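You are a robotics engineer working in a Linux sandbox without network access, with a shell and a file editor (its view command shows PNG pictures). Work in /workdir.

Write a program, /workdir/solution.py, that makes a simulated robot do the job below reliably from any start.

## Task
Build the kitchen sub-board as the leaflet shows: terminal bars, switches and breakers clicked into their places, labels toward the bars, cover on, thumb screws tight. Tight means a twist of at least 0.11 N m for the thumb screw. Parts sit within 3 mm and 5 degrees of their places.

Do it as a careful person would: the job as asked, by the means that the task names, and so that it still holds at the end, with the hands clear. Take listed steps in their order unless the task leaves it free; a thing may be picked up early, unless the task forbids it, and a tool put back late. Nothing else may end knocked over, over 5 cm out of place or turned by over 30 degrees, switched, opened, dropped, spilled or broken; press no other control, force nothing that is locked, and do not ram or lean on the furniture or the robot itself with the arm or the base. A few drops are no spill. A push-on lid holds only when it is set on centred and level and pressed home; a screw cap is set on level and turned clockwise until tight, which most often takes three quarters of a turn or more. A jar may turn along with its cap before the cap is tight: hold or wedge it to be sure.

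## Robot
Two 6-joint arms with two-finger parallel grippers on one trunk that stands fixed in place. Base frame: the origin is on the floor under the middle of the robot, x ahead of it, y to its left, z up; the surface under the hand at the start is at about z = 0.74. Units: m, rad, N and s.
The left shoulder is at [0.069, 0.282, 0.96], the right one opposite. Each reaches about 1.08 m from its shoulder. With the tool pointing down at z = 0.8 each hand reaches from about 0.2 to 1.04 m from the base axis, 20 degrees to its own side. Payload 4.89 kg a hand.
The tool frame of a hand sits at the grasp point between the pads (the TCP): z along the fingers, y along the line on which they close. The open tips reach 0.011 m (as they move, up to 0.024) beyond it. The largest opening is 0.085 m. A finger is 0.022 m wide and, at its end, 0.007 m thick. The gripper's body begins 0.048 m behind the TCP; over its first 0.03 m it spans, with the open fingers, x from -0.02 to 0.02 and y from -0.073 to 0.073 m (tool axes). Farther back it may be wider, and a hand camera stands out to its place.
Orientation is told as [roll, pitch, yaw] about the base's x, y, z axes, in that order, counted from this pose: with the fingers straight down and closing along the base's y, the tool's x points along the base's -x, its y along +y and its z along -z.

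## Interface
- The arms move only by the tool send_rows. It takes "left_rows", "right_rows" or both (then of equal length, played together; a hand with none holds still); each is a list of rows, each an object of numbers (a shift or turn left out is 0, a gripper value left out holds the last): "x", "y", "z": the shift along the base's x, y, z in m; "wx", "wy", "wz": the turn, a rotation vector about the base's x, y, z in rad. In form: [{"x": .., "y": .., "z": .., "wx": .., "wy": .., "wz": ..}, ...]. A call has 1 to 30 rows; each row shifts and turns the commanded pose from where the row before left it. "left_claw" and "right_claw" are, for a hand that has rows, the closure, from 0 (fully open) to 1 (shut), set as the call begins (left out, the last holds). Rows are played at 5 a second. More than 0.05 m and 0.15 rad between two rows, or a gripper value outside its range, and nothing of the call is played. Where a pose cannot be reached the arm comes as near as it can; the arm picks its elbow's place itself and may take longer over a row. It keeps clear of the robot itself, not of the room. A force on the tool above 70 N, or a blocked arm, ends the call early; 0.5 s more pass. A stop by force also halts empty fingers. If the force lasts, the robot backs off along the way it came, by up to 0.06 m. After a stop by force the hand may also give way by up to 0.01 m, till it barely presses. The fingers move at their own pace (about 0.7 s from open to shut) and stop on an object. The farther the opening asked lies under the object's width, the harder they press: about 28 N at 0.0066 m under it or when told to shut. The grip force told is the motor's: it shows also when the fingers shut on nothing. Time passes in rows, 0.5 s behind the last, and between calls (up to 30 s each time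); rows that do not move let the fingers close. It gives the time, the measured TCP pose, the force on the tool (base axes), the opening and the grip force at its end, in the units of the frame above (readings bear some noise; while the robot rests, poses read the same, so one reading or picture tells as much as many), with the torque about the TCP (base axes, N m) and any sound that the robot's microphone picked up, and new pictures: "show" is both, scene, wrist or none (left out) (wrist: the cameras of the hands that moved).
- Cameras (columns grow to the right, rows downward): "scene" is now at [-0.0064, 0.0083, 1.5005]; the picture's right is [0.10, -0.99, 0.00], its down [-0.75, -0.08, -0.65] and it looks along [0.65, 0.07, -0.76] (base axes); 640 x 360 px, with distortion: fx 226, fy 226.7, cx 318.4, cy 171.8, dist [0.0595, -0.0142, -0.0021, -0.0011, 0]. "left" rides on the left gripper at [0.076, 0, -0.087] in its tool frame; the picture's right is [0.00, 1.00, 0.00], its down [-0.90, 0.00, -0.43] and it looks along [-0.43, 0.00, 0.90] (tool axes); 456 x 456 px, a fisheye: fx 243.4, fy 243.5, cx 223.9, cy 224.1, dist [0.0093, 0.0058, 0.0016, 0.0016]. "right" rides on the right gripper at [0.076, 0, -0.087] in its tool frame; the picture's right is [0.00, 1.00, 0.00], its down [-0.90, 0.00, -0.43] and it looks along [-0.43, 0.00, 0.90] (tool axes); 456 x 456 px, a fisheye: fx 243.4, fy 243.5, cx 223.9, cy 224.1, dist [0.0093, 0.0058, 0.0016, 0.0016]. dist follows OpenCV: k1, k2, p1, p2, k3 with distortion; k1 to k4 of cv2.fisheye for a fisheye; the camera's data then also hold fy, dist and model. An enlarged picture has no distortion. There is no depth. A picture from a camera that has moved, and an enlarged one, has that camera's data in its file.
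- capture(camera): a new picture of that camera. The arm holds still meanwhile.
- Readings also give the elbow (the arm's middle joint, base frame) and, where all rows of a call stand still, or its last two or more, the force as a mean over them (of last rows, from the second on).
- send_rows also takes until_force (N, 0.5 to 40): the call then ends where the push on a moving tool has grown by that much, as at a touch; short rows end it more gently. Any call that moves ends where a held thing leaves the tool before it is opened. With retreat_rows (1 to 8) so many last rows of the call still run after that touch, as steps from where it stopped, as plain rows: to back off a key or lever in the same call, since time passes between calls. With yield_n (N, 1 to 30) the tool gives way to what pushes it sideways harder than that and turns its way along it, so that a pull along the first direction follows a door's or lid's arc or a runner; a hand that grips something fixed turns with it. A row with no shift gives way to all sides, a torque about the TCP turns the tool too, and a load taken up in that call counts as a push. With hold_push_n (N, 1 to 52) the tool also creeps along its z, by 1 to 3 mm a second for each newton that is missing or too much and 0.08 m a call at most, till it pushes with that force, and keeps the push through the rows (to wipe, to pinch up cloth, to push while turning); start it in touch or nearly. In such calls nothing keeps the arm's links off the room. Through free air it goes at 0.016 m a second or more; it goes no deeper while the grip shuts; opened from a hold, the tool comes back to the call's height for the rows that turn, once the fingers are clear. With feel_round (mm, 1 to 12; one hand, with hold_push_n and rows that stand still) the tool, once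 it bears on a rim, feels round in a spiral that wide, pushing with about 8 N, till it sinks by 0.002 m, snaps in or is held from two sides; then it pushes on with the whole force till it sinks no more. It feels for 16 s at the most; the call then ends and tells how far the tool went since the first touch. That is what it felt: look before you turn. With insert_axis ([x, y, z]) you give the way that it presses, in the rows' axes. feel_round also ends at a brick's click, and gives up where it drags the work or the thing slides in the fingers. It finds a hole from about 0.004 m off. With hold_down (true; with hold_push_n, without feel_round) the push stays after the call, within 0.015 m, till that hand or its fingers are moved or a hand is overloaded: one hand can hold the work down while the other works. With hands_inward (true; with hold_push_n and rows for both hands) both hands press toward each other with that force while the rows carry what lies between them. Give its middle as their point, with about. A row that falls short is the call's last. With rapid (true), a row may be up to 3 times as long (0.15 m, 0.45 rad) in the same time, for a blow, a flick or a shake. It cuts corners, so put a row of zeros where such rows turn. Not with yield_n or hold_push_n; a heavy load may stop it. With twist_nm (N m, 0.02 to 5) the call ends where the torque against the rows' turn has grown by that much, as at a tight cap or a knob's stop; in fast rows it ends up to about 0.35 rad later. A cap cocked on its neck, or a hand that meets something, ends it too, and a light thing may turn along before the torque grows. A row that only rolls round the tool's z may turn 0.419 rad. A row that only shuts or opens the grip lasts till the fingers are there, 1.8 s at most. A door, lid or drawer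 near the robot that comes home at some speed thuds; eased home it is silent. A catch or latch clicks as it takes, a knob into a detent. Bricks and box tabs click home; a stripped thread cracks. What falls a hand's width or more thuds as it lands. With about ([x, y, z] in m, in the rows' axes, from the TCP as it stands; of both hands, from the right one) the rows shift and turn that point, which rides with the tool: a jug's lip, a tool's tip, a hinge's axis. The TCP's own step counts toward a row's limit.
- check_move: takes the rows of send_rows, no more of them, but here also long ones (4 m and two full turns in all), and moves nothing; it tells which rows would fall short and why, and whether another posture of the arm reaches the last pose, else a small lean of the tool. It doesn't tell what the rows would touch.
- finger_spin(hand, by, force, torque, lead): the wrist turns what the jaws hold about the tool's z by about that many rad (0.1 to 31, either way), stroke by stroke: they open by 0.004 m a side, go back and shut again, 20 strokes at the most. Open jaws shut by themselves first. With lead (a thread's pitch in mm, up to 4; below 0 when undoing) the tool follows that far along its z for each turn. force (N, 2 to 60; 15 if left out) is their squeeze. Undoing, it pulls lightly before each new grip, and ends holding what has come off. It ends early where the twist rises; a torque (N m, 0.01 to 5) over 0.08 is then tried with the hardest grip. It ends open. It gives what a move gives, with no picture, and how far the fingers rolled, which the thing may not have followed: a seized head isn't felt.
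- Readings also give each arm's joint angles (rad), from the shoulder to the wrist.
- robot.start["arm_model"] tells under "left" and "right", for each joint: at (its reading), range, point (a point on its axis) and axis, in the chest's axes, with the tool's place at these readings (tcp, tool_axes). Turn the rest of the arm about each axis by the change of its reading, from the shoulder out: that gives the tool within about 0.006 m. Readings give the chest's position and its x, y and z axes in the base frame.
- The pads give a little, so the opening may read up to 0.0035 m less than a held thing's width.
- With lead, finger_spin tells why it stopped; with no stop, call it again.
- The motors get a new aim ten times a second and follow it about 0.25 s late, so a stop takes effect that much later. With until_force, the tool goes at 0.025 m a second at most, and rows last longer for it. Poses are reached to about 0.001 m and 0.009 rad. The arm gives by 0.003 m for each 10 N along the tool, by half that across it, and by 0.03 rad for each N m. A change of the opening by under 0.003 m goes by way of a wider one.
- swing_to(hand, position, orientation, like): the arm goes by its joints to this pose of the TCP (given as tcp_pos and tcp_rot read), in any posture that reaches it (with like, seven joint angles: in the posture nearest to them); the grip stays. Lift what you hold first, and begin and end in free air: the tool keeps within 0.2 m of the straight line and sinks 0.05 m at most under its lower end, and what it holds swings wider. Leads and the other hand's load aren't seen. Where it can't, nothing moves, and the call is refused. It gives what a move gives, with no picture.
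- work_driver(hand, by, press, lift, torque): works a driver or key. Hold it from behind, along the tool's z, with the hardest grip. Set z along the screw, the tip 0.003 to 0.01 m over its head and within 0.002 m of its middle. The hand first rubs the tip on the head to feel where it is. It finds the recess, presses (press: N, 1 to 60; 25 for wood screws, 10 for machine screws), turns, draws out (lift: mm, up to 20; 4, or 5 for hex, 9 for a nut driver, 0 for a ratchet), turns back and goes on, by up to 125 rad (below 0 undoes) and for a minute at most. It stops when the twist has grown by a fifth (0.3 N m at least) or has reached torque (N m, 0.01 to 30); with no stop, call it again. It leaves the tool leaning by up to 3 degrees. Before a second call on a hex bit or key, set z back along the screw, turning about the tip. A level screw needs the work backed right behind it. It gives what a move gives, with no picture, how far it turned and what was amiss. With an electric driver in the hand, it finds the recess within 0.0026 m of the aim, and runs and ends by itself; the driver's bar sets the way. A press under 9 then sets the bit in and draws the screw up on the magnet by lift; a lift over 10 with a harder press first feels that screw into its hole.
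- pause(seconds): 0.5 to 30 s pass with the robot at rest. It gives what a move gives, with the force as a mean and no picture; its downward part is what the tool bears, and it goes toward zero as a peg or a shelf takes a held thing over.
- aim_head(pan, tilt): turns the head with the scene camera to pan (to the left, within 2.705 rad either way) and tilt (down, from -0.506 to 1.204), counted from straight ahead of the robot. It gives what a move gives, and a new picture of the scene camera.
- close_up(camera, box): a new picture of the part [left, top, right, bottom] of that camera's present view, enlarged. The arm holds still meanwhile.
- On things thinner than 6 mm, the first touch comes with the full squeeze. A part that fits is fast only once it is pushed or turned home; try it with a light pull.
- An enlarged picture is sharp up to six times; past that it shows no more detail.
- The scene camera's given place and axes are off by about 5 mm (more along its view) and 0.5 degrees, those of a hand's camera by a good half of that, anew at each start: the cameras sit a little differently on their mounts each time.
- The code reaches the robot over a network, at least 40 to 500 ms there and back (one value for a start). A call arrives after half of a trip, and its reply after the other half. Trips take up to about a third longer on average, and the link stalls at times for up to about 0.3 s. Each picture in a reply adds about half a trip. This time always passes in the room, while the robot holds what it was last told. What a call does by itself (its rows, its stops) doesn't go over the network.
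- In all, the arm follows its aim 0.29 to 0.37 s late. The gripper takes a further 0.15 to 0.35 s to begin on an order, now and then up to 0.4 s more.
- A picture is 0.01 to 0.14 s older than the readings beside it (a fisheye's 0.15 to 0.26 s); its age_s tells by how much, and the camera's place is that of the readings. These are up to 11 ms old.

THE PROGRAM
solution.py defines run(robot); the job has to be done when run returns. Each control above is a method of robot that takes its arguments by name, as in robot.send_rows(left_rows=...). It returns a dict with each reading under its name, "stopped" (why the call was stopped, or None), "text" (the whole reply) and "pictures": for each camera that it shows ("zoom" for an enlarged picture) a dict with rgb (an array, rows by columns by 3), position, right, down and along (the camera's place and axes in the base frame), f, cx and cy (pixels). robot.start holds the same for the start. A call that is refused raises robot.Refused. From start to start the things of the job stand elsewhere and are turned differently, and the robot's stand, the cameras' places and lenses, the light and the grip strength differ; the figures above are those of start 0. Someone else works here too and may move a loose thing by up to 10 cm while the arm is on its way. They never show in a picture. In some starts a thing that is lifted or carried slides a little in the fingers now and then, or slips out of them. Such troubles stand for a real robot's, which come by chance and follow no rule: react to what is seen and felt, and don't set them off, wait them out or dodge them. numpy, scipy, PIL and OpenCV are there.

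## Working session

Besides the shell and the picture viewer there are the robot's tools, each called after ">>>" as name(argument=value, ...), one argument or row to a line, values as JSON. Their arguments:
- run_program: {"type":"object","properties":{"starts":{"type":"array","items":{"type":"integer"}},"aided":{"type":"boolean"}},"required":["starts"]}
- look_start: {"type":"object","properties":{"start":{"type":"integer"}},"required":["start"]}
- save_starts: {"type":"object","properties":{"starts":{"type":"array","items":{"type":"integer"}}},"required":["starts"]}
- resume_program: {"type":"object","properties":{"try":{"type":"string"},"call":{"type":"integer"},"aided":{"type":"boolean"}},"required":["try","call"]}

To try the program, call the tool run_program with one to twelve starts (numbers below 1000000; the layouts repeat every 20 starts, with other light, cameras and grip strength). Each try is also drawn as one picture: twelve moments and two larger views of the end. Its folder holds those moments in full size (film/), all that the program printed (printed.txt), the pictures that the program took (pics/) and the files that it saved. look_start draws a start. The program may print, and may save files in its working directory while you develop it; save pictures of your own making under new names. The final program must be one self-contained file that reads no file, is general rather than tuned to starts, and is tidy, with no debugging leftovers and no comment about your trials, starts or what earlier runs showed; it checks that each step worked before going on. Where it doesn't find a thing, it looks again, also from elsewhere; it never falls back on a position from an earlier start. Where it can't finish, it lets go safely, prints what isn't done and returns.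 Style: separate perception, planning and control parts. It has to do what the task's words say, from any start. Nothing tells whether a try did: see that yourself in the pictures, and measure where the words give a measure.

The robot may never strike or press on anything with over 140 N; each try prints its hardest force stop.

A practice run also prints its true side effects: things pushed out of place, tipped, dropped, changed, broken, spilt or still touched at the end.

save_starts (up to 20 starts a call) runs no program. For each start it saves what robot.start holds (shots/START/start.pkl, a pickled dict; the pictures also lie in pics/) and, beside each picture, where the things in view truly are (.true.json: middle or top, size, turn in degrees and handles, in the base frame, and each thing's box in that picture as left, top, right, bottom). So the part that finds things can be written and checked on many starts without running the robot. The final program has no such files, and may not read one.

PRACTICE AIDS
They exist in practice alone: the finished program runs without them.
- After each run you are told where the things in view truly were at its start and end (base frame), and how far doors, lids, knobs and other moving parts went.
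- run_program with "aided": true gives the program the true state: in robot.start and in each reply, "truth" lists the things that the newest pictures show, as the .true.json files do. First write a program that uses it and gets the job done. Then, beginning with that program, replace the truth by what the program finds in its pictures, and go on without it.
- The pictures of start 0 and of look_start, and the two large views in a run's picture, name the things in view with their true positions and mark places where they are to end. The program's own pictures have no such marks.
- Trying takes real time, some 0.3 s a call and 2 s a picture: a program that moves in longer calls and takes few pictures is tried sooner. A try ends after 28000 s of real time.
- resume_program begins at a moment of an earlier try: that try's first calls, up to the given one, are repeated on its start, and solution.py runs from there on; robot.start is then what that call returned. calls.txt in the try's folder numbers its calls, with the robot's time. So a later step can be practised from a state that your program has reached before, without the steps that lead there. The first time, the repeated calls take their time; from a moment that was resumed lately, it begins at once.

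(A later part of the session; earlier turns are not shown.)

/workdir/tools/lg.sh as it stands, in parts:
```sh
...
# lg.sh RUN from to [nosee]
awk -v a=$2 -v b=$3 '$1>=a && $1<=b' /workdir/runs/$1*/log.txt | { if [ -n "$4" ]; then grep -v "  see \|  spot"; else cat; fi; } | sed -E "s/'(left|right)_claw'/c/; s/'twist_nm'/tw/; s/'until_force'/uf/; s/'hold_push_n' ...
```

>>> run_program(
  starts=[701,705,708,710,711,714,718,719],
  aided=true,
)

```text
start 701: the program ran to its end; ended at 1949 s after 681 calls; force stops 0; side effects: sb thumb0 is still touched; picture: runs/028_start701/film.png
truly, at the start (base frame, m): sub-board back box middle [0.609, 0.065, 0.775], turned 26.0 degrees; sub-board cover middle [0.547, 0.36, 0.776], turned 97.0 degrees; red main switch middle [0.686, -0.41, 0.778], turned 122.0 degrees; grey trip switch middle [0.77, -0.419, 0.758], turned -101.0 degrees; purple hob breaker middle [0.605, -0.235, 0.787], turned -90.0 degrees; orange oven breaker middle [0.745, -0.173, 0.787], turned -90.0 degrees; teal socket breaker middle [0.605, -0.297, 0.787], turned -90.0 degrees; yellow light breaker middle [0.745, -0.235, 0.787], turned -90.0 degrees; blue terminal bar middle [0.932, 0.499, 0.752], turned -31.0 degrees; green terminal bar middle [0.681, 0.548, 0.752], turned 125.0 degrees; thumb screw middle [0.874, 0.421, 0.754], turned -20.0 degrees; thumb screw middle [0.735, 0.324, 0.763], turned 46.0 degrees; sub-board parts board middle [0.675, -0.235, 0.744], turned -90.0 degrees; sub-board parts board middle [0.675, 0.375, 0.753], turned -90.0 degrees; brown spares box left lid wing middle [0.789, -0.609, 0.741], turned to 0.0 degrees (shut 90.0, open 0.0); brown spares box tuck flap middle [0.91, -0.518,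 0.741], turned to -0.0 degrees (shut 90.0, open 0.0)
truly, at the end (base frame, m): sub-board back box middle [0.609, 0.066, 0.775], turned 26.0 degrees; sub-board cover middle [0.609, 0.066, 0.802], turned 26.0 degrees; red main switch middle [0.567, 0.029, 0.802], turned 26.0 degrees; grey trip switch middle [0.599, 0.045, 0.802], turned 27.0 degrees; purple hob breaker middle [0.623, 0.057, 0.802], turned 26.0 degrees; orange oven breaker middle [0.64, 0.065, 0.802], turned 26.0 degrees; teal socket breaker middle [0.656, 0.073, 0.802], turned 26.0 degrees; yellow light breaker middle [0.672, 0.081, 0.802], turned 26.0 degrees; blue terminal bar middle [0.547, 0.096, 0.777], turned 26.0 degrees; green terminal bar middle [0.622, 0.133, 0.777], turned -154.0 degrees; thumb screw middle [0.562, 0.289, 0.918], turned -15.0 degrees; thumb screw middle [0.529, 0.01, 0.819], turned 13.0 degrees; sub-board parts board middle [0.675, 0.375, 0.753], turned -90.0 degrees; blue hinge carton middle [0.58, -0.78, 0.749], turned 86.0 degrees
truly, parts that move: brown spares box left lid wing turns from 90 (shut) to 0 (open) degrees: 0 at the start, 0 to 0 on the way, 0 at the end; brown spares box tuck flap turns from 90 (shut) to 0 (open) degrees: -0 at the start, -0 to -0 on the way, -0 at the end; brown spares box lid turns from 90 (shut) to 0 (open) degrees: -0 at the start, -0 to -0 on the way, -0 at the end; brown spares box left back ear turns from 90 (shut) to 0 (open) degrees: 0 at the start, 0 to 0 on the way, 0 at the end
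fitting the second thumb screw: setting it down does not bring it nearer to its seat
fitting the second thumb screw: setting it down does not bring it nearer to its seat
fitting the second thumb screw: there is no place to set it down
fitting the second thumb screw: there is no place to set it down
Given up: there is no place to set it down
taking the hands away: there is no place to set it down
Not done: fitting the second thumb screw; tightening the first thumb screw; tightening the second thumb screw

start 705: the program ran to its end; ended at 2992 s after 1296 calls; force stops 0; side effects: none; picture: runs/028_start705/film.png
truly, at the start (base frame, m): sub-board back box middle [0.497, -0.001, 0.775], turned 107.0 degrees; sub-board cover middle [0.588, 0.403, 0.776], turned -109.0 degrees; red main switch middle [0.752, -0.46, 0.784], turned 9.0 degrees; grey trip switch middle [0.633, -0.423, 0.787], turned -107.0 degrees; purple hob breaker middle [0.594, -0.307, 0.787], turned -92.0 degrees; orange oven breaker middle [0.736, -0.249, 0.787], turned -92.0 degrees; teal socket breaker middle [0.592, -0.369, 0.787], turned -92.0 degrees; yellow light breaker middle [0.734, -0.311, 0.787], turned -92.0 degrees; blue terminal bar middle [0.752, -0.057, 0.752], turned 172.0 degrees; green terminal bar middle [0.827, 0.416, 0.758], turned -55.0 degrees; thumb screw middle [0.613, 0.181, 0.754], turned 143.0 degrees; thumb screw middle [0.859, 0.335, 0.754], turned 56.0 degrees; sub-board parts board middle [0.664, -0.309, 0.744], turned -92.0 degrees; sub-board parts board middle [0.642, 0.385, 0.753], turned -109.0 degrees
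truly, at the end (base frame, m): sub-board back box middle [0.496, -0.002, 0.775], turned 108.0 degrees; sub-board cover middle [0.496, -0.003, 0.802], turned 108.0 degrees; red main switch middle [0.526, -0.05, 0.802], turned 107.0 degrees; grey trip switch middle [0.515, -0.016, 0.802], turned 108.0 degrees; purple hob breaker middle [0.507, 0.011, 0.802], turned 108.0 degrees; orange oven breaker middle [0.502, 0.028, 0.802], turned 107.0 degrees; teal socket breaker middle [0.496, 0.044, 0.802], turned 107.0 degrees; yellow light breaker middle [0.491, 0.061, 0.802], turned 108.0 degrees; blue terminal bar middle [0.457, -0.059, 0.777], turned -73.0 degrees; thumb screw middle [0.481, 0.093, 0.814], turned -76.0 degrees; thumb screw middle [0.539, -0.09, 0.814], turned 7.0 degrees; blue hinge carton middle [0.58, -0.83, 0.749], turned 86.0 degrees
truly, parts that move: brown spares box tuck flap turns from 90 (shut) to 0 (open) degrees: -0 at the start, -0 to -0 on the way, -0 at the end; brown spares box left lid wing turns from 90 (shut) to 0 (open) degrees: 0 at the start, 0 to 0 on the way, 0 at the end; brown spares box lid turns from 90 (shut) to 0 (open) degrees: -0 at the start, -0 to -0 on the way, -0 at the end; brown spares box left back ear turns from 90 (shut) to 0 (open) degrees: 0 at the start, 0 to 0 on the way, 0 at the end
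fitting the trip switch: it slipped in the fingers
fitting the second thumb screw: it is not in its seat
fitting the second thumb screw: it does not go into its seat
fitting the second thumb screw: it does not go into its seat
The first thumb screw is tight at 0.20 N m.
tightening the second thumb screw: it does not get tight
fitting the second thumb screw: it is stuck where it lies
Given up: it is stuck where it lies
Not done: fitting the second thumb screw; tightening the second thumb screw

start 708: the program ran to its end; ended at 1441 s after 525 calls; force stops 0; side effects: none; picture: runs/028_start708/film.png
truly, at the start (base frame, m): sub-board back box middle [0.585, 0.093, 0.775], turned -90.0 degrees; sub-board cover middle [0.505, 0.453, 0.776], turned 18.0 degrees; red main switch middle [0.451, -0.116, 0.784], turned 17.0 degrees; grey trip switch middle [0.73, -0.392, 0.758], turned 123.0 degrees; purple hob breaker middle [0.539, -0.193, 0.787], turned -93.0 degrees; orange oven breaker middle [0.682, -0.138, 0.787], turned -93.0 degrees; teal socket breaker middle [0.536, -0.254, 0.787], turned -93.0 degrees; yellow light breaker middle [0.679, -0.2, 0.787], turned -93.0 degrees; blue terminal bar middle [0.901, 0.374, 0.752], turned 121.0 degrees; green terminal bar middle [0.876, 0.562, 0.752], turned -179.0 degrees; thumb screw middle [0.525, 0.282, 0.754], turned -14.0 degrees; thumb screw middle [0.693, 0.604, 0.754], turned -44.0 degrees; sub-board parts board middle [0.625, 0.425, 0.753], turned -90.0 degrees; sub-board parts board middle [0.609, -0.196, 0.744], turned -93.0 degrees; sub-board leaflet middle [0.91, 0.093, 0.873], turned -84.0 degrees
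truly, at the end (base frame, m): sub-board back box middle [0.584, 0.093, 0.775], turned -90.0 degrees; sub-board cover middle [0.585, 0.094, 0.802], turned -90.0 degrees; red main switch middle [0.57, 0.147, 0.802], turned -90.0 degrees; grey trip switch middle [0.57, 0.112, 0.802], turned -90.0 degrees; purple hob breaker middle [0.57, 0.085, 0.802], turned -90.0 degrees; orange oven breaker middle [0.57, 0.067, 0.802], turned -90.0 degrees; teal socket breaker middle [0.57, 0.049, 0.802], turned -90.0 degrees; yellow light breaker middle [0.57, 0.031, 0.802], turned -90.0 degrees; blue terminal bar middle [0.639, 0.136, 0.777], turned 90.0 degrees; green terminal bar middle [0.639, 0.052, 0.777], turned 90.0 degrees; thumb screw middle [0.57, 0.189, 0.814], turned -66.0 degrees; thumb screw middle [0.57, -0.003, 0.814], turned -165.0 degrees; blue hinge carton middle [0.53, -0.73, 0.749], turned 86.0 degrees; brown spares box left inner wall middle [0.651, -0.755, 0.741], turned to 0.0 degrees (shut 90.0, open 0.0)
truly, parts that move: brown spares box left inner wall turns from 90 (shut) to 0 (open) degrees: 0 at the start, 0 to 0 on the way, 0 at the end; brown spares box tuck flap turns from 90 (shut) to 0 (open) degrees: -0 at the start, -0 to -0 on the way, -0 at the end; brown spares box lid turns from 90 (shut) to 0 (open) degrees: -0 at the start, -0 to -0 on the way, -0 at the end; brown spares box left lid wing turns from 90 (shut) to 0 (open) degrees: 0 at the start, 0 to 0 on the way, 0 at the end; brown spares box left back ear turns from 90 (shut) to 0 (open) degrees: 0 at the start, 0 to 0 on the way, 0 at the end
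The first thumb screw is tight at 0.22 N m.
The second thumb screw is tight at 0.22 N m.
The sub-board is built.

start 710: the program ran to its end; ended at 1309 s after 520 calls; force stops 0; side effects: none; picture: runs/028_start710/film.png
truly, at the start (base frame, m): sub-board back box middle [0.628, -0.065, 0.775], turned 10.0 degrees; sub-board cover middle [0.583, 0.288, 0.776], turned -121.0 degrees; red main switch middle [0.809, -0.426, 0.787], turned 88.0 degrees; grey trip switch middle [0.717, -0.518, 0.778], turned -19.0 degrees; purple hob breaker middle [0.647, -0.335, 0.787], turned -91.0 degrees; orange oven breaker middle [0.788, -0.276, 0.787], turned -91.0 degrees; teal socket breaker middle [0.646, -0.397, 0.787], turned -91.0 degrees; yellow light breaker middle [0.787, -0.338, 0.787], turned -91.0 degrees; blue terminal bar middle [0.826, -0.086, 0.752], turned 80.0 degrees; green terminal bar middle [0.858, 0.091, 0.752], turned -102.0 degrees; thumb screw middle [0.772, 0.294, 0.763], turned -154.0 degrees; thumb screw middle [0.846, 0.438, 0.754], turned 31.0 degrees; sub-board parts board middle [0.717, -0.336, 0.744], turned -91.0 degrees; sub-board parts board middle [0.725, 0.275, 0.753], turned -90.0 degrees; brown spares box left lid wing middle [0.839, -0.709, 0.741], turned to 0.0 degrees (shut 90.0, open 0.0)
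truly, at the end (base frame, m): sub-board back box middle [0.628, -0.064, 0.775], turned 10.0 degrees; sub-board cover middle [0.628, -0.063, 0.802], turned 10.0 degrees; red main switch middle [0.578, -0.087, 0.802], turned 10.0 degrees; grey trip switch middle [0.613, -0.081, 0.802], turned 10.0 degrees; purple hob breaker middle [0.64, -0.076, 0.802], turned 10.0 degrees; orange oven breaker middle [0.657, -0.073, 0.802], turned 10.0 degrees; teal socket breaker middle [0.675, -0.07, 0.802], turned 10.0 degrees; yellow light breaker middle [0.693, -0.067, 0.802], turned 10.0 degrees; blue terminal bar middle [0.577, -0.017, 0.777], turned 10.0 degrees; green terminal bar middle [0.66, -0.003, 0.777], turned 10.0 degrees; thumb screw middle [0.536, -0.094, 0.814], turned 155.0 degrees; thumb screw middle [0.725, -0.062, 0.814], turned -37.0 degrees
truly, parts that move: brown spares box left lid wing turns from 90 (shut) to 0 (open) degrees: 0 at the start, 0 to 0 on the way, 0 at the end; brown spares box tuck flap turns from 90 (shut) to 0 (open) degrees: -0 at the start, -0 to -0 on the way, -0 at the end; brown spares box lid turns from 90 (shut) to 0 (open) degrees: -0 at the start, -0 to -0 on the way, -0 at the end; brown spares box left back ear turns from 90 (shut) to 0 (open) degrees: 0 at the start, 0 to 0 on the way, 0 at the end
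The first thumb screw is tight at 0.23 N m.
The second thumb screw is tight at 0.21 N m.
The sub-board is built.

start 711: the program ran to its end; ended at 1523 s after 527 calls; force stops 0; side effects: none; picture: runs/028_start711/film.png
truly, at the start (base frame, m): sub-board back box middle [0.58, -0.03, 0.775], turned -90.0 degrees; sub-board cover middle [0.567, 0.275, 0.776], turned -90.0 degrees; red main switch middle [0.722, -0.421, 0.787], turned -109.0 degrees; grey trip switch middle [0.553, -0.22, 0.787], turned 104.0 degrees; purple hob breaker middle [0.555, -0.335, 0.787], turned -90.0 degrees; orange oven breaker middle [0.695, -0.273, 0.787], turned -90.0 degrees; teal socket breaker middle [0.555, -0.397, 0.787], turned -90.0 degrees; yellow light breaker middle [0.695, -0.335, 0.787], turned -90.0 degrees; blue terminal bar middle [0.917, 0.213, 0.752], turned -63.0 degrees; green terminal bar middle [0.846, 0.226, 0.752], turned -148.0 degrees; thumb screw middle [0.718, 0.419, 0.754], turned -127.0 degrees; thumb screw middle [0.662, 0.124, 0.754], turned 1.0 degrees; sub-board parts board middle [0.625, -0.335, 0.744], turned -90.0 degrees; sub-board parts board middle [0.625, 0.275, 0.753], turned -90.0 degrees; sub-board leaflet middle [0.91, -0.055, 0.873], turned -95.0 degrees
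truly, at the end (base frame, m): sub-board back box middle [0.578, -0.031, 0.775], turned -90.0 degrees; sub-board cover middle [0.579, -0.032, 0.802], turned -90.0 degrees; red main switch middle [0.564, 0.023, 0.802], turned -90.0 degrees; grey trip switch middle [0.564, -0.013, 0.802], turned -90.0 degrees; purple hob breaker middle [0.564, -0.04, 0.802], turned -90.0 degrees; orange oven breaker middle [0.564, -0.058, 0.802], turned -90.0 degrees; teal socket breaker middle [0.564, -0.075, 0.802], turned -90.0 degrees; yellow light breaker middle [0.564, -0.093, 0.802], turned -90.0 degrees; blue terminal bar middle [0.633, 0.011, 0.777], turned -90.0 degrees; green terminal bar middle [0.633, -0.073, 0.777], turned -90.0 degrees; thumb screw middle [0.564, 0.065, 0.814], turned 96.0 degrees; thumb screw middle [0.564, -0.127, 0.814], turned 13.0 degrees; blue hinge carton middle [0.53, -0.88, 0.749], turned 86.0 degrees
truly, parts that move: brown spares box tuck flap turns from 90 (shut) to 0 (open) degrees: -0 at the start, -0 to -0 on the way, -0 at the end; brown spares box lid turns from 90 (shut) to 0 (open) degrees: -0 at the start, -0 to -0 on the way, -0 at the end; brown spares box left lid wing turns from 90 (shut) to 0 (open) degrees: 0 at the start, 0 to 0 on the way, 0 at the end; brown spares box left back ear turns from 90 (shut) to 0 (open) degrees: 0 at the start, 0 to 0 on the way, 0 at the end
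The first thumb screw is tight at 0.18 N m.
The second thumb screw is tight at 0.19 N m.
The sub-board is built.

start 714: the program ran to its end; ended at 1531 s after 519 calls; force stops 0; side effects: none; picture: runs/028_start714/film.png
truly, at the start (base frame, m): sub-board back box middle [0.647, 0.126, 0.775], turned -88.0 degrees; sub-board cover middle [0.487, 0.453, 0.775], turned -77.0 degrees; red main switch middle [0.728, -0.373, 0.778], turned -46.0 degrees; grey trip switch middle [0.514, 0.102, 0.778], turned 2.0 degrees; purple hob breaker middle [0.539, -0.206, 0.787], turned -90.0 degrees; orange oven breaker middle [0.679, -0.143, 0.787], turned -90.0 degrees; teal socket breaker middle [0.54, -0.268, 0.787], turned -90.0 degrees; yellow light breaker middle [0.679, -0.205, 0.787], turned -90.0 degrees; blue terminal bar middle [0.8, 0.537, 0.752], turned -122.0 degrees; green terminal bar middle [0.728, 0.596, 0.752], turned -92.0 degrees; thumb screw middle [0.725, 0.352, 0.763], turned 34.0 degrees; thumb screw middle [0.634, 0.427, 0.763], turned 162.0 degrees; sub-board parts board middle [0.615, 0.416, 0.753], turned -89.0 degrees; sub-board parts board middle [0.609, -0.206, 0.744], turned -90.0 degrees; sub-board leaflet middle [0.904, 0.052, 0.873], turned -89.0 degrees
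truly, at the end (base frame, m): sub-board back box middle [0.646, 0.125, 0.775], turned -88.0 degrees; sub-board cover middle [0.646, 0.126, 0.802], turned -88.0 degrees; red main switch middle [0.63, 0.179, 0.802], turned -88.0 degrees; grey trip switch middle [0.631, 0.143, 0.802], turned -88.0 degrees; purple hob breaker middle [0.632, 0.116, 0.802], turned -88.0 degrees; orange oven breaker middle [0.632, 0.098, 0.802], turned -88.0 degrees; teal socket breaker middle [0.633, 0.08, 0.802], turned -88.0 degrees; yellow light breaker middle [0.633, 0.063, 0.802], turned -88.0 degrees; green terminal bar middle [0.702, 0.085, 0.777], turned 92.0 degrees; thumb screw middle [0.635, 0.029, 0.814], turned -73.0 degrees; thumb screw middle [0.629, 0.221, 0.814], turned 49.0 degrees; blue hinge carton middle [0.53, -0.73, 0.749], turned 86.0 degrees; brown spares box left inner wall middle [0.651, -0.755, 0.741], turned to 0.0 degrees (shut 90.0, open 0.0)
truly, parts that move: brown spares box left inner wall turns from 90 (shut) to 0 (open) degrees: 0 at the start, 0 to 0 on the way, 0 at the end; brown spares box tuck flap turns from 90 (shut) to 0 (open) degrees: -0 at the start, -0 to -0 on the way, -0 at the end; brown spares box lid turns from 90 (shut) to 0 (open) degrees: -0 at the start, -0 to -0 on the way, -0 at the end; brown spares box left lid wing turns from 90 (shut) to 0 (open) degrees: 0 at the start, 0 to 0 on the way, 0 at the end; brown spares box left back ear turns from 90 (shut) to 0 (open) degrees: 0 at the start, 0 to 0 on the way, 0 at the end
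The first thumb screw is tight at 0.24 N m.
The second thumb screw is tight at 0.18 N m.
The sub-board is built.

start 718: the program ran to its end; ended at 1369 s after 589 calls; force stops 0; side effects: none; picture: runs/028_start718/film.png
truly, at the start (base frame, m): sub-board back box middle [0.515, -0.031, 0.775], turned -56.0 degrees; sub-board cover middle [0.567, 0.275, 0.776], turned -90.0 degrees; red main switch middle [0.74, -0.439, 0.787], turned 106.0 degrees; grey trip switch middle [0.415, -0.508, 0.778], turned 3.0 degrees; purple hob breaker middle [0.547, -0.34, 0.787], turned -89.0 degrees; orange oven breaker middle [0.686, -0.276, 0.787], turned -89.0 degrees; teal socket breaker middle [0.548, -0.402, 0.787], turned -89.0 degrees; yellow light breaker middle [0.687, -0.338, 0.787], turned -89.0 degrees; blue terminal bar middle [0.728, 0.098, 0.752], turned 131.0 degrees; green terminal bar middle [0.781, 0.354, 0.76], turned -159.0 degrees; thumb screw middle [0.821, 0.274, 0.754], turned 70.0 degrees; thumb screw middle [0.641, 0.425, 0.754], turned 116.0 degrees; sub-board parts board middle [0.617, -0.339, 0.744], turned -89.0 degrees; sub-board parts board middle [0.625, 0.275, 0.753], turned -90.0 degrees; sub-board leaflet middle [0.924, -0.072, 0.873], turned -82.0 degrees
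truly, at the end (base frame, m): sub-board back box middle [0.517, -0.03, 0.775], turned -56.0 degrees; sub-board cover middle [0.517, -0.03, 0.802], turned -56.0 degrees; red main switch middle [0.475, 0.006, 0.802], turned -56.0 degrees; grey trip switch middle [0.495, -0.024, 0.802], turned -56.0 degrees; purple hob breaker middle [0.51, -0.046, 0.802], turned -56.0 degrees; orange oven breaker middle [0.52, -0.06, 0.802], turned -55.0 degrees; teal socket breaker middle [0.53, -0.075, 0.802], turned -55.0 degrees; yellow light breaker middle [0.541, -0.09, 0.802], turned -55.0 degrees; blue terminal bar middle [0.538, 0.035, 0.777], turned 125.0 degrees; green terminal bar middle [0.586, -0.034, 0.777], turned 124.0 degrees; thumb screw middle [0.451, 0.041, 0.814], turned -11.0 degrees; thumb screw middle [0.559, -0.117, 0.817], turned 47.0 degrees; blue hinge carton middle [0.53, -0.88, 0.749], turned 86.0 degrees
truly, parts that move: brown spares box tuck flap turns from 90 (shut) to 0 (open) degrees: -0 at the start, -0 to -0 on the way, -0 at the end; brown spares box lid turns from 90 (shut) to 0 (open) degrees: -0 at the start, -0 to -0 on the way, -0 at the end; brown spares box left lid wing turns from 90 (shut) to 0 (open) degrees: 0 at the start, 0 to 0 on the way, 0 at the end; brown spares box left back ear turns from 90 (shut) to 0 (open) degrees: 0 at the start, 0 to 0 on the way, 0 at the end
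The first thumb screw is tight at 0.19 N m.
The second thumb screw is tight at 0.18 N m.
The sub-board is built.

start 719: the program ran to its end; ended at 1685 s after 558 calls; force stops 0; side effects: none; picture: runs/028_start719/film.png
truly, at the start (base frame, m): sub-board back box middle [0.52, 0.169, 0.775], turned 84.0 degrees; sub-board cover middle [0.532, 0.56, 0.774], turned -126.0 degrees; red main switch middle [0.589, -0.286, 0.778], turned 93.0 degrees; grey trip switch middle [0.599, -0.018, 0.787], turned 94.0 degrees; purple hob breaker middle [0.54, -0.124, 0.787], turned -89.0 degrees; orange oven breaker middle [0.679, -0.061, 0.787], turned -89.0 degrees; teal socket breaker middle [0.54, -0.186, 0.787], turned -89.0 degrees; yellow light breaker middle [0.68, -0.123, 0.787], turned -89.0 degrees; blue terminal bar middle [0.731, 0.675, 0.752], turned -163.0 degrees; green terminal bar middle [0.784, 0.579, 0.759], turned -137.0 degrees; thumb screw middle [0.819, 0.522, 0.754], turned -34.0 degrees; thumb screw middle [0.8, 0.469, 0.754], turned 167.0 degrees; sub-board parts board middle [0.625, 0.475, 0.753], turned -90.0 degrees; sub-board parts board middle [0.61, -0.124, 0.744], turned -89.0 degrees; sub-board leaflet middle [0.887, 0.095, 0.873], turned -92.0 degrees
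truly, at the end (base frame, m): sub-board back box middle [0.521, 0.17, 0.775], turned 84.0 degrees; sub-board cover middle [0.52, 0.169, 0.802], turned 84.0 degrees; red main switch middle [0.529, 0.115, 0.802], turned 84.0 degrees; grey trip switch middle [0.533, 0.151, 0.802], turned 84.0 degrees; purple hob breaker middle [0.536, 0.178, 0.802], turned 84.0 degrees; orange oven breaker middle [0.538, 0.196, 0.802], turned 84.0 degrees; teal socket breaker middle [0.54, 0.213, 0.802], turned 84.0 degrees; yellow light breaker middle [0.542, 0.231, 0.802], turned 84.0 degrees; blue terminal bar middle [0.462, 0.134, 0.777], turned 84.0 degrees; green terminal bar middle [0.471, 0.218, 0.777], turned 84.0 degrees; thumb screw middle [0.525, 0.073, 0.814], turned -114.0 degrees; thumb screw middle [0.545, 0.264, 0.814], turned -136.0 degrees; blue hinge carton middle [0.53, -0.68, 0.749], turned 86.0 degrees; brown spares box left inner wall middle [0.651, -0.705, 0.741], turned to 0.0 degrees (shut 90.0, open 0.0); sub-board parts board middle [0.625, 0.475, 0.753], turned -90.0 degrees; brown spares box left wall top middle [0.685, -0.705, 0.741], turned to 0.0 degrees (shut 90.0, open 0.0)
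truly, parts that move: brown spares box left inner wall turns from 90 (shut) to 0 (open) degrees: 0 at the start, 0 to 0 on the way, 0 at the end; brown spares box left wall top turns from 90 (shut) to 0 (open) degrees: 0 at the start, 0 to 0 on the way, 0 at the end; brown spares box tuck flap turns from 90 (shut) to 0 (open) degrees: -0 at the start, -0 to -0 on the way, -0 at the end; brown spares box lid turns from 90 (shut) to 0 (open) degrees: -0 at the start, -0 to -0 on the way, -0 at the end; brown spares box left lid wing turns from 90 (shut) to 0 (open) degrees: 0 at the start, 0 to 0 on the way, 0 at the end; brown spares box back wall turns from 90 (shut) to 0 (open) degrees: -0 at the start, -0 to -0 on the way, -0 at the end; brown spares box left back ear turns from 90 (shut) to 0 (open) degrees: 0 at the start, 0 to 0 on the way, 0 at the end
fitting the second thumb screw: it slipped in the fingers
The first thumb screw is tight at 0.18 N m.
The second thumb screw is tight at 0.20 N m.
The sub-board is built.
```

```bash
cd /workdir; grep -n "==\|!!" runs/028_start718/log.txt | tail -8; awk '/== fitting the second thumb/{f=1} f' runs/028_start718/log.txt | sed -E "s/'(left|right)_claw'/c/; s/'twist_nm'/tw/; s/'until_force'/uf/; s/'hold_push_n'/hp/; s/ +/ /g" | cut -c1-170 | head -150
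```

```text
166:177   552 == fitting the oven breaker
191:199   604 == fitting the socket breaker
216:221   657 == fitting the light breaker
241:243   713 == fitting the cover
276:273   787 == fitting the first thumb screw
314:310   869 == fitting the second thumb screw
341:339   934 == tightening the first thumb screw
402:432  1148 == tightening the second thumb screw
310 869 == fitting the second thumb screw
312 877 l 2 {c: 0.0} [538.3 422.8 998.9] F [-0 -1 0] Tz 0.04 w85.2 g0 
317 886 see second th v*** e0.75 c0.81 s1.0 [641.4 424.6 753.1] y28.4 t0.0 | true d[0.4 -0.4 -0.9] y116 t0
317 886 plan left seat w18/32 tcp [0 0 39] z [0.00 0.00 -1.00] lean 0.00/0.00 roll -0.3/0.2 2s
319 895 l 2 {c: 0.62} [641.9 426.7 876.8] F [-0 1 -1] Tz 0.01 w32.7 g0 
320 895 see second th v108 e0.73 c0.81 s1.0 [641.1 425.0 753.1] y28.4 t0.0 | true d[0.1 -0.0 -0.9] y116 t0
322 897 see second th v109 e0.85 c0.79 s1.0 [640.9 425.2 753.1] y28.4 t0.0 | true d[-0.1 0.2 -0.9] y116 t0
323 899 l 2 {uf: 4} [642.4 425.4 795.0] F [0 -0 0] Tz 0.03 w32.7 g0 
324 901 l 4 {uf: 4} [641.4 425.3 777.2] F [0 0 0] Tz 0.01 w32.7 g0 
325 903 l 3 {c: 1.0} [641.4 425.4 777.2] F [-0 0 0] Tz 0.00 w18.5 g35 
326 905 l 6 {uf: 8} [640.9 425.6 802.9] F [0 -1 0] Tz 0.02 w18.5 g35 
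328 912 see second th v110 e0.81 c0.76 s1.0 [561.9 -118.9 876.1] y4.3 t0.2 | true d[-0.1 0.1 -0.9] y91 t0
328 912 held True [-0.0 0.1 -0.3] [0 0 -0]
329 912 see back box v111 e0.64 c0.67 s0.5 [516.2 -30.6 774.6] y-55.3 t0.0 | true d[1.2 0.4 -0.4] y-55 t0
331 920 l 10 {uf: 4} [559.9 -119.2 853.4] F [-1 -1 -0] Tz 0.01 w18.5 g35 
332 920 see second th v112 e0.90 c0.72 s1.0 [559.6 -118.6 829.5] y4.8 t0.0 | true d[0.6 0.4 -0.5] y92 t1
332 920 held True [0.0 0.1 0.1] [-0 0 0]
333 920 see back box v113 e0.76 c0.70 s0.4 [515.7 -30.6 774.9] y-55.0 t0.0 | true d[0.7 0.4 -0.1] y-55 t0
334 924 l 1 {uf: 4} [560.3 -118.4 853.4] F [-0 -0 -0] Tz -0.02 w18.5 g35 
335 928 l 29 {uf: 2.5} [558.9 -118.4 841.9] F [-1 0 -0] Tz 0.00 w18.5 g35 21: F changed by as much as was asked; t 
335 928 pressed -0.1 [0.1 -1.1 -0.1]
335 928 push True [-0.7 -0.8 -0.1 1.4 2.5 -4.4]
336 930 l 2 {c: 0.72} [560.1 -118.2 842.1] F [0 0 -1] Tz 0.00 w23.7 g0 
338 934 l 2 {c: 0.29} [559.3 -120.0 867.6] F [0 0 1] Tz -0.01 w60.6 g0 
339 934 see back box v114 e0.79 c0.63 s0.4 [515.8 -30.5 774.9] y-54.8 t0.0 | true d[0.8 0.5 -0.1] y-55 t0
339 934 see second th v114 e0.81 c0.82 s0.9 [558.7 -117.8 817.9] y4.8 t0.4 | true d[0.7 0.2 -1.1] y91 t0
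339 934 JOIN second thumb screw [0.1 -1.2 -0.2 -1.3 2.6 -6.5]
339 934 == tightening the first thumb screw
341 941 l 2 {c: 0.73} [445.4 42.1 930.4] F [1 -0 -0] Tz 0.02 w23.4 g0 
342 941 see back box v115 e0.64 c0.77 s0.7 [515.6 -30.7 774.7] y-55.4 t0.0 | true d[0.6 0.3 -0.3] y-55 t0
344 944 see back box v116 e0.75 c0.82 s0.5 [516.8 -32.5 774.7] y-55.5 t0.0 | true d[1.8 -1.5 -0.3] y-55 t0
345 947 l 2 {uf: 4} [451.0 39.2 860.2] F [-1 1 0] Tz 0.01 w23.4 g0 
346 949 l 5 {uf: 4} [451.0 37.7 839.4] F [-0 -0 -0] Tz 0.03 w23.4 g0 
347 951 l 4 {c: 0.73} [451.8 38.8 839.3] F [0 0 -1] Tz -0.03 w23.4 g0 
348 954 l 10 {tw: 0.18, c: 1.0} [449.0 37.0 839.4] F [-12 -5 4] Tz 0.05 w19.1 g35 
349 957 l 6 {c: 0.73} [451.8 38.7 839.2] F [-1 1 0] Tz -0.02 w23.2 g0 
350 961 l 10 {tw: 0.18, c: 1.0} [449.0 37.2 839.2] F [-9 -3 1] Tz 0.08 w18.8 g35 
351 964 l 6 {c: 0.73} [451.4 38.4 839.0] F [-1 1 0] Tz -0.05 w22.9 g0 
352 967 l 10 {tw: 0.18, c: 1.0} [449.3 37.2 839.2] F [-10 -3 2] Tz 0.06 w18.1 g35 
353 970 l 6 {c: 0.73} [452.0 38.6 839.1] F [-0 1 -0] Tz 0.02 w23.0 g0 
354 973 l 10 {tw: 0.18, c: 1.0} [449.0 37.7 839.2] F [-6 -7 -0] Tz 0.02 w18.3 g35 
355 976 l 6 {c: 0.73} [451.4 38.5 839.4] F [-1 0 0] Tz -0.03 w22.7 g0 
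356 980 l 10 {tw: 0.18, c: 1.0} [449.5 38.0 839.1] F [-7 -0 1] Tz 0.04 w18.6 g35 
357 982 l 6 {c: 0.73} [450.9 38.2 838.7] F [-1 2 1] Tz -0.02 w22.9 g0 
358 986 l 10 {tw: 0.18, c: 1.0} [449.6 37.3 838.9] F [-8 -3 -1] Tz 0.08 w18.2 g35 
359 988 l 6 {c: 0.73} [452.2 38.4 839.3] F [0 0 1] Tz -0.02 w23.3 g0 
360 992 l 10 {tw: 0.18, c: 1.0} [449.3 37.8 839.3] F [-8 0 3] Tz 0.09 w18.7 g35 
361 995 l 6 {c: 0.73} [451.7 38.4 839.2] F [-1 0 0] Tz -0.01 w23.1 g0 
362 996 l 2 {c: 1.0} [452.0 39.9 839.3] F [1 4 0] Tz -0.02 w18.9 g35 
388 1026 l 6 {c: 0.73} [453.0 39.4 839.0] F [-1 1 1] Tz 0.01 w23.3 g0 
389 1030 l 10 {tw: 0.18, c: 1.0} [449.7 37.5 839.1] F [-6 -4 1] Tz 0.05 w18.7 g34 
390 1032 l 6 {c: 0.73} [452.4 39.4 838.8] F [-0 -0 1] Tz 0.01 w23.4 g0 
391 1036 l 10 {tw: 0.18, c: 1.0} [449.7 37.6 838.9] F [-8 -0 2] Tz 0.02 w18.7 g35 
392 1038 l 6 {c: 0.73} [451.4 39.9 839.3] F [-0 0 0] Tz -0.01 w23.1 g0 
393 1042 l 10 {tw: 0.18, c: 1.0} [449.9 38.8 839.1] F [-6 -1 4] Tz 0.04 w18.3 g35 
394 1045 l 6 {c: 0.73} [451.8 39.3 839.3] F [1 0 0] Tz -0.01 w23.0 g0 
395 1048 l 10 {tw: 0.18, c: 1.0} [449.7 38.5 839.4] F [-4 -1 1] Tz 0.03 w18.3 g35 
396 1051 l 6 {c: 0.73} [452.2 39.8 839.1] F [0 1 0] Tz 0.02 w23.3 g0 
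397 1054 l 10 {tw: 0.18, c: 1.0} [450.0 38.1 839.1] F [-8 -2 2] Tz 0.06 w18.8 g35 
398 1057 l 6 {c: 0.73} [451.1 39.5 839.4] F [-0 1 0] Tz -0.02 w23.0 g0 
399 1060 l 10 {tw: 0.18, c: 1.0} [450.2 39.2 839.4] F [-4 2 0] Tz 0.02 w18.6 g35 
400 1063 l 6 {c: 0.73} [451.1 39.1 839.2] F [-1 0 0] Tz -0.02 w23.3 g0 
401 1066 l 10 {tw: 0.18, c: 1.0} [450.2 39.0 838.9] F [-7 2 -1] Tz 0.04 w18.9 g35 
402 1069 l 6 {c: 0.73} [451.9 38.4 839.5] F [0 -1 0] Tz 0.02 w23.6 g0 
403 1073 l 10 {tw: 0.18, c: 1.0} [450.1 38.3 839.6] F [-7 -1 -1] Tz 0.02 w18.8 g35 
404 1076 l 6 {c: 0.73} [451.0 39.2 838.4] F [1 0 2] Tz -0.02 w23.4 g0 
405 1079 l 10 {tw: 0.18, c: 1.0} [450.3 39.1 838.8] F [-5 5 0] Tz 0.07 w18.9 g34 
406 1082 l 6 {c: 0.73} [452.0 38.1 839.3] F [0 -0 -0] Tz -0.01 w23.8 g0 
407 1085 l 10 {tw: 0.18, c: 1.0} [450.0 38.2 839.1] F [-8 -3 0] Tz 0.05 w18.9 g35 
408 1088 l 6 {c: 0.73} [451.4 38.9 839.3] F [-0 -1 1] Tz 0.02 w22.9 g0 
409 1092 l 10 {tw: 0.18, c: 1.0} [450.1 38.9 839.4] F [-5 1 -0] Tz 0.02 w18.6 g34 
410 1094 l 6 {c: 0.73} [452.3 38.3 839.2] F [-1 0 1] Tz -0.02 w23.2 g0 
411 1098 l 10 {tw: 0.18, c: 1.0} [449.9 37.8 839.0] F [-6 -5 -0] Tz 0.06 w18.4 g35 
412 1101 l 6 {c: 0.73} [452.0 39.7 839.1] F [-1 0 0] Tz 0.01 w23.3 g0 
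413 1104 l 10 {tw: 0.18, c: 1.0} [450.1 38.5 839.2] F [-5 2 0] Tz 0.03 w18.7 g35 
414 1107 l 6 {c: 0.73} [451.6 39.0 839.4] F [0 -1 -0] Tz 0.02 w23.2 g0 
415 1111 l 10 {tw: 0.18, c: 1.0} [450.3 38.9 839.1] F [-7 -1 0] Tz 0.02 w19.0 g35 
416 1114 l 6 {c: 0.73} [452.3 39.2 839.6] F [0 -1 0] Tz 0.06 w23.2 g0 
417 1117 l 10 {tw: 0.18, c: 1.0} [450.1 38.1 839.8] F [-5 2 4] Tz 0.03 w18.8 g35 
418 1120 l 6 {c: 0.73} [451.4 38.5 838.7] F [0 1 0] Tz -0.02 w23.4 g0 
419 1123 l 10 {tw: 0.18, c: 1.0} [450.3 38.6 838.6] F [-4 2 -1] Tz 0.01 w18.6 g35 
420 1126 l 6 {c: 0.73} [451.3 38.4 840.0] F [-0 0 -1] Tz -0.02 w23.3 g0 
421 1129 l 10 {tw: 0.18, c: 1.0} [450.3 39.0 839.6] F [-5 -1 1] Tz 0.03 w19.0 g34 
422 1132 l 6 {c: 0.73} [452.3 38.3 839.6] F [-0 -1 -0] Tz -0.01 w23.2 g0 
423 1135 l 10 {tw: 0.18, c: 1.0} [452.4 38.5 839.7] F [0 1 0] Tz -0.14 w18.3 g35 6: the torque grew by the amount asked; 
424 1137 l 4 {c: 0.73} [450.2 39.1 839.8] F [-0 1 0] Tz -0.04 w23.3 g0 
425 1139 l 2 {c: 1.0} [450.2 40.1 839.7] F [0 4 -0] Tz 0.01 w18.4 g34 
431 1146 l 2 {c: 0.73} [450.2 39.2 840.0] F [1 -1 0] Tz 0.01 w23.3 g0 
432 1148 == tightening the second thumb screw
435 1160 r 2 {c: 0.73} [558.5 -117.9 929.9] F [-1 0 1] Tz -0.05 w23.1 g0 
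436 1160 see back box v117 e0.68 c0.71 s0.6 [516.8 -30.5 774.0] y-55.5 t0.0 | true d[0.8 0.5 -1.0] y-56 t0
438 1164 see back box v118 e0.69 c0.69 s0.5 [517.0 -30.6 773.4] y-55.5 t0.0 | true d[1.0 0.4 -1.6] y-56 t0
439 1166 r 2 {uf: 4} [560.2 -116.0 857.7] F [1 0 0] Tz 0.00 w23.1 g0 
440 1168 r 4 {uf: 4} [559.5 -118.4 839.1] F [-0 -0 -0] Tz 0.01 w23.1 g0 
441 1170 r 4 {c: 0.73} [560.5 -117.9 838.1] F [-0 1 0] Tz 0.01 w23.1 g0 
442 1174 r 10 {tw: 0.18, c: 1.0} [559.4 -119.6 838.1] F [-0 -1 -0] Tz -0.11 w18.4 g35 8: the torque grew by the amount asked; 
443 1176 r 5 {c: 0.73} [559.7 -118.7 838.7] F [-0 -1 -0] Tz 0.00 w23.0 g0 
444 1177 r 2 {c: 1.0} [559.8 -118.4 838.9] F [0 2 1] Tz 0.01 w18.4 g35 
470 1207 r 6 {c: 0.73} [561.2 -116.8 837.9] F [1 -0 3] Tz -0.04 w23.0 g0 
471 1210 r 10 {tw: 0.18, c: 1.0} [560.4 -119.1 838.2] F [1 0 -0] Tz 0.00 w18.7 g35 6: the torque grew by the amount asked; 
472 1212 r 4 {c: 0.73} [560.5 -116.9 839.5] F [0 0 -0] Tz -0.01 w23.0 g0 
473 1214 r 2 {c: 1.0} [560.2 -118.1 838.4] F [-1 -3 0] Tz 0.00 w18.7 g35 
499 1244 r 6 {c: 0.73} [560.1 -115.7 838.8] F [-0 -0 0] Tz -0.01 w23.0 g0 
500 1247 r 10 {tw: 0.18, c: 1.0} [559.5 -117.8 838.8] F [-2 -4 3] Tz 0.04 w18.9 g35 
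501 1250 r 6 {c: 0.73} [559.1 -115.9 837.8] F [1 -0 4] Tz 0.00 w23.2 g0 
502 1255 r 10 {tw: 0.18, c: 1.0} [559.5 -116.9 838.1] F [0 0 0] Tz -0.12 w18.8 g35 9: the torque grew by the amount asked; 
503 1257 r 5 {c: 0.73} [560.1 -117.2 838.1] F [-1 0 -0] Tz 0.01 w23.2 g0 
504 1259 r 2 {c: 1.0} [560.1 -117.5 838.2] F [-0 -2 2] Tz 0.02 w18.8 g35 
530 1288 r 6 {c: 0.73} [559.5 -117.9 838.0] F [-0 0 -0] Tz -0.03 w23.4 g0 
531 1292 r 10 {tw: 0.18, c: 1.0} [559.6 -117.4 838.1] F [-0 -1 -0] Tz -0.06 w19.0 g34 10: the torque grew by the amount asked; 
532 1295 r 6 {c: 0.73} [559.5 -117.4 838.1] F [0 0 0] Tz -0.02 w23.2 g0 
533 1297 r 2 {c: 1.0} [559.5 -117.4 838.2] F [0 -0 1] Tz -0.01 w18.2 g35 
559 1326 r 6 {c: 0.73} [559.9 -117.3 837.9] F [0 -1 4] Tz -0.03 w22.9 g0 
560 1330 r 10 {tw: 0.18, c: 1.0} [559.8 -117.6 838.1] F [-1 -0 1] Tz -0.08 w18.9 g35 6: the torque grew by the amount asked; 
561 1332 r 4 {c: 0.73} [560.0 -117.8 837.9] F [-0 -1 2] Tz 0.01 w22.8 g0 
562 1333 r 2 {c: 1.0} [560.1 -117.5 838.2] F [-0 -1 2] Tz -0.03 w18.5 g35 
586 1360 r 2 {c: 0.73} [559.7 -117.7 838.1] F [0 -0 -0] Tz -0.04 w22.7 g0 
589 1369 cpu 437 wall 2516
```

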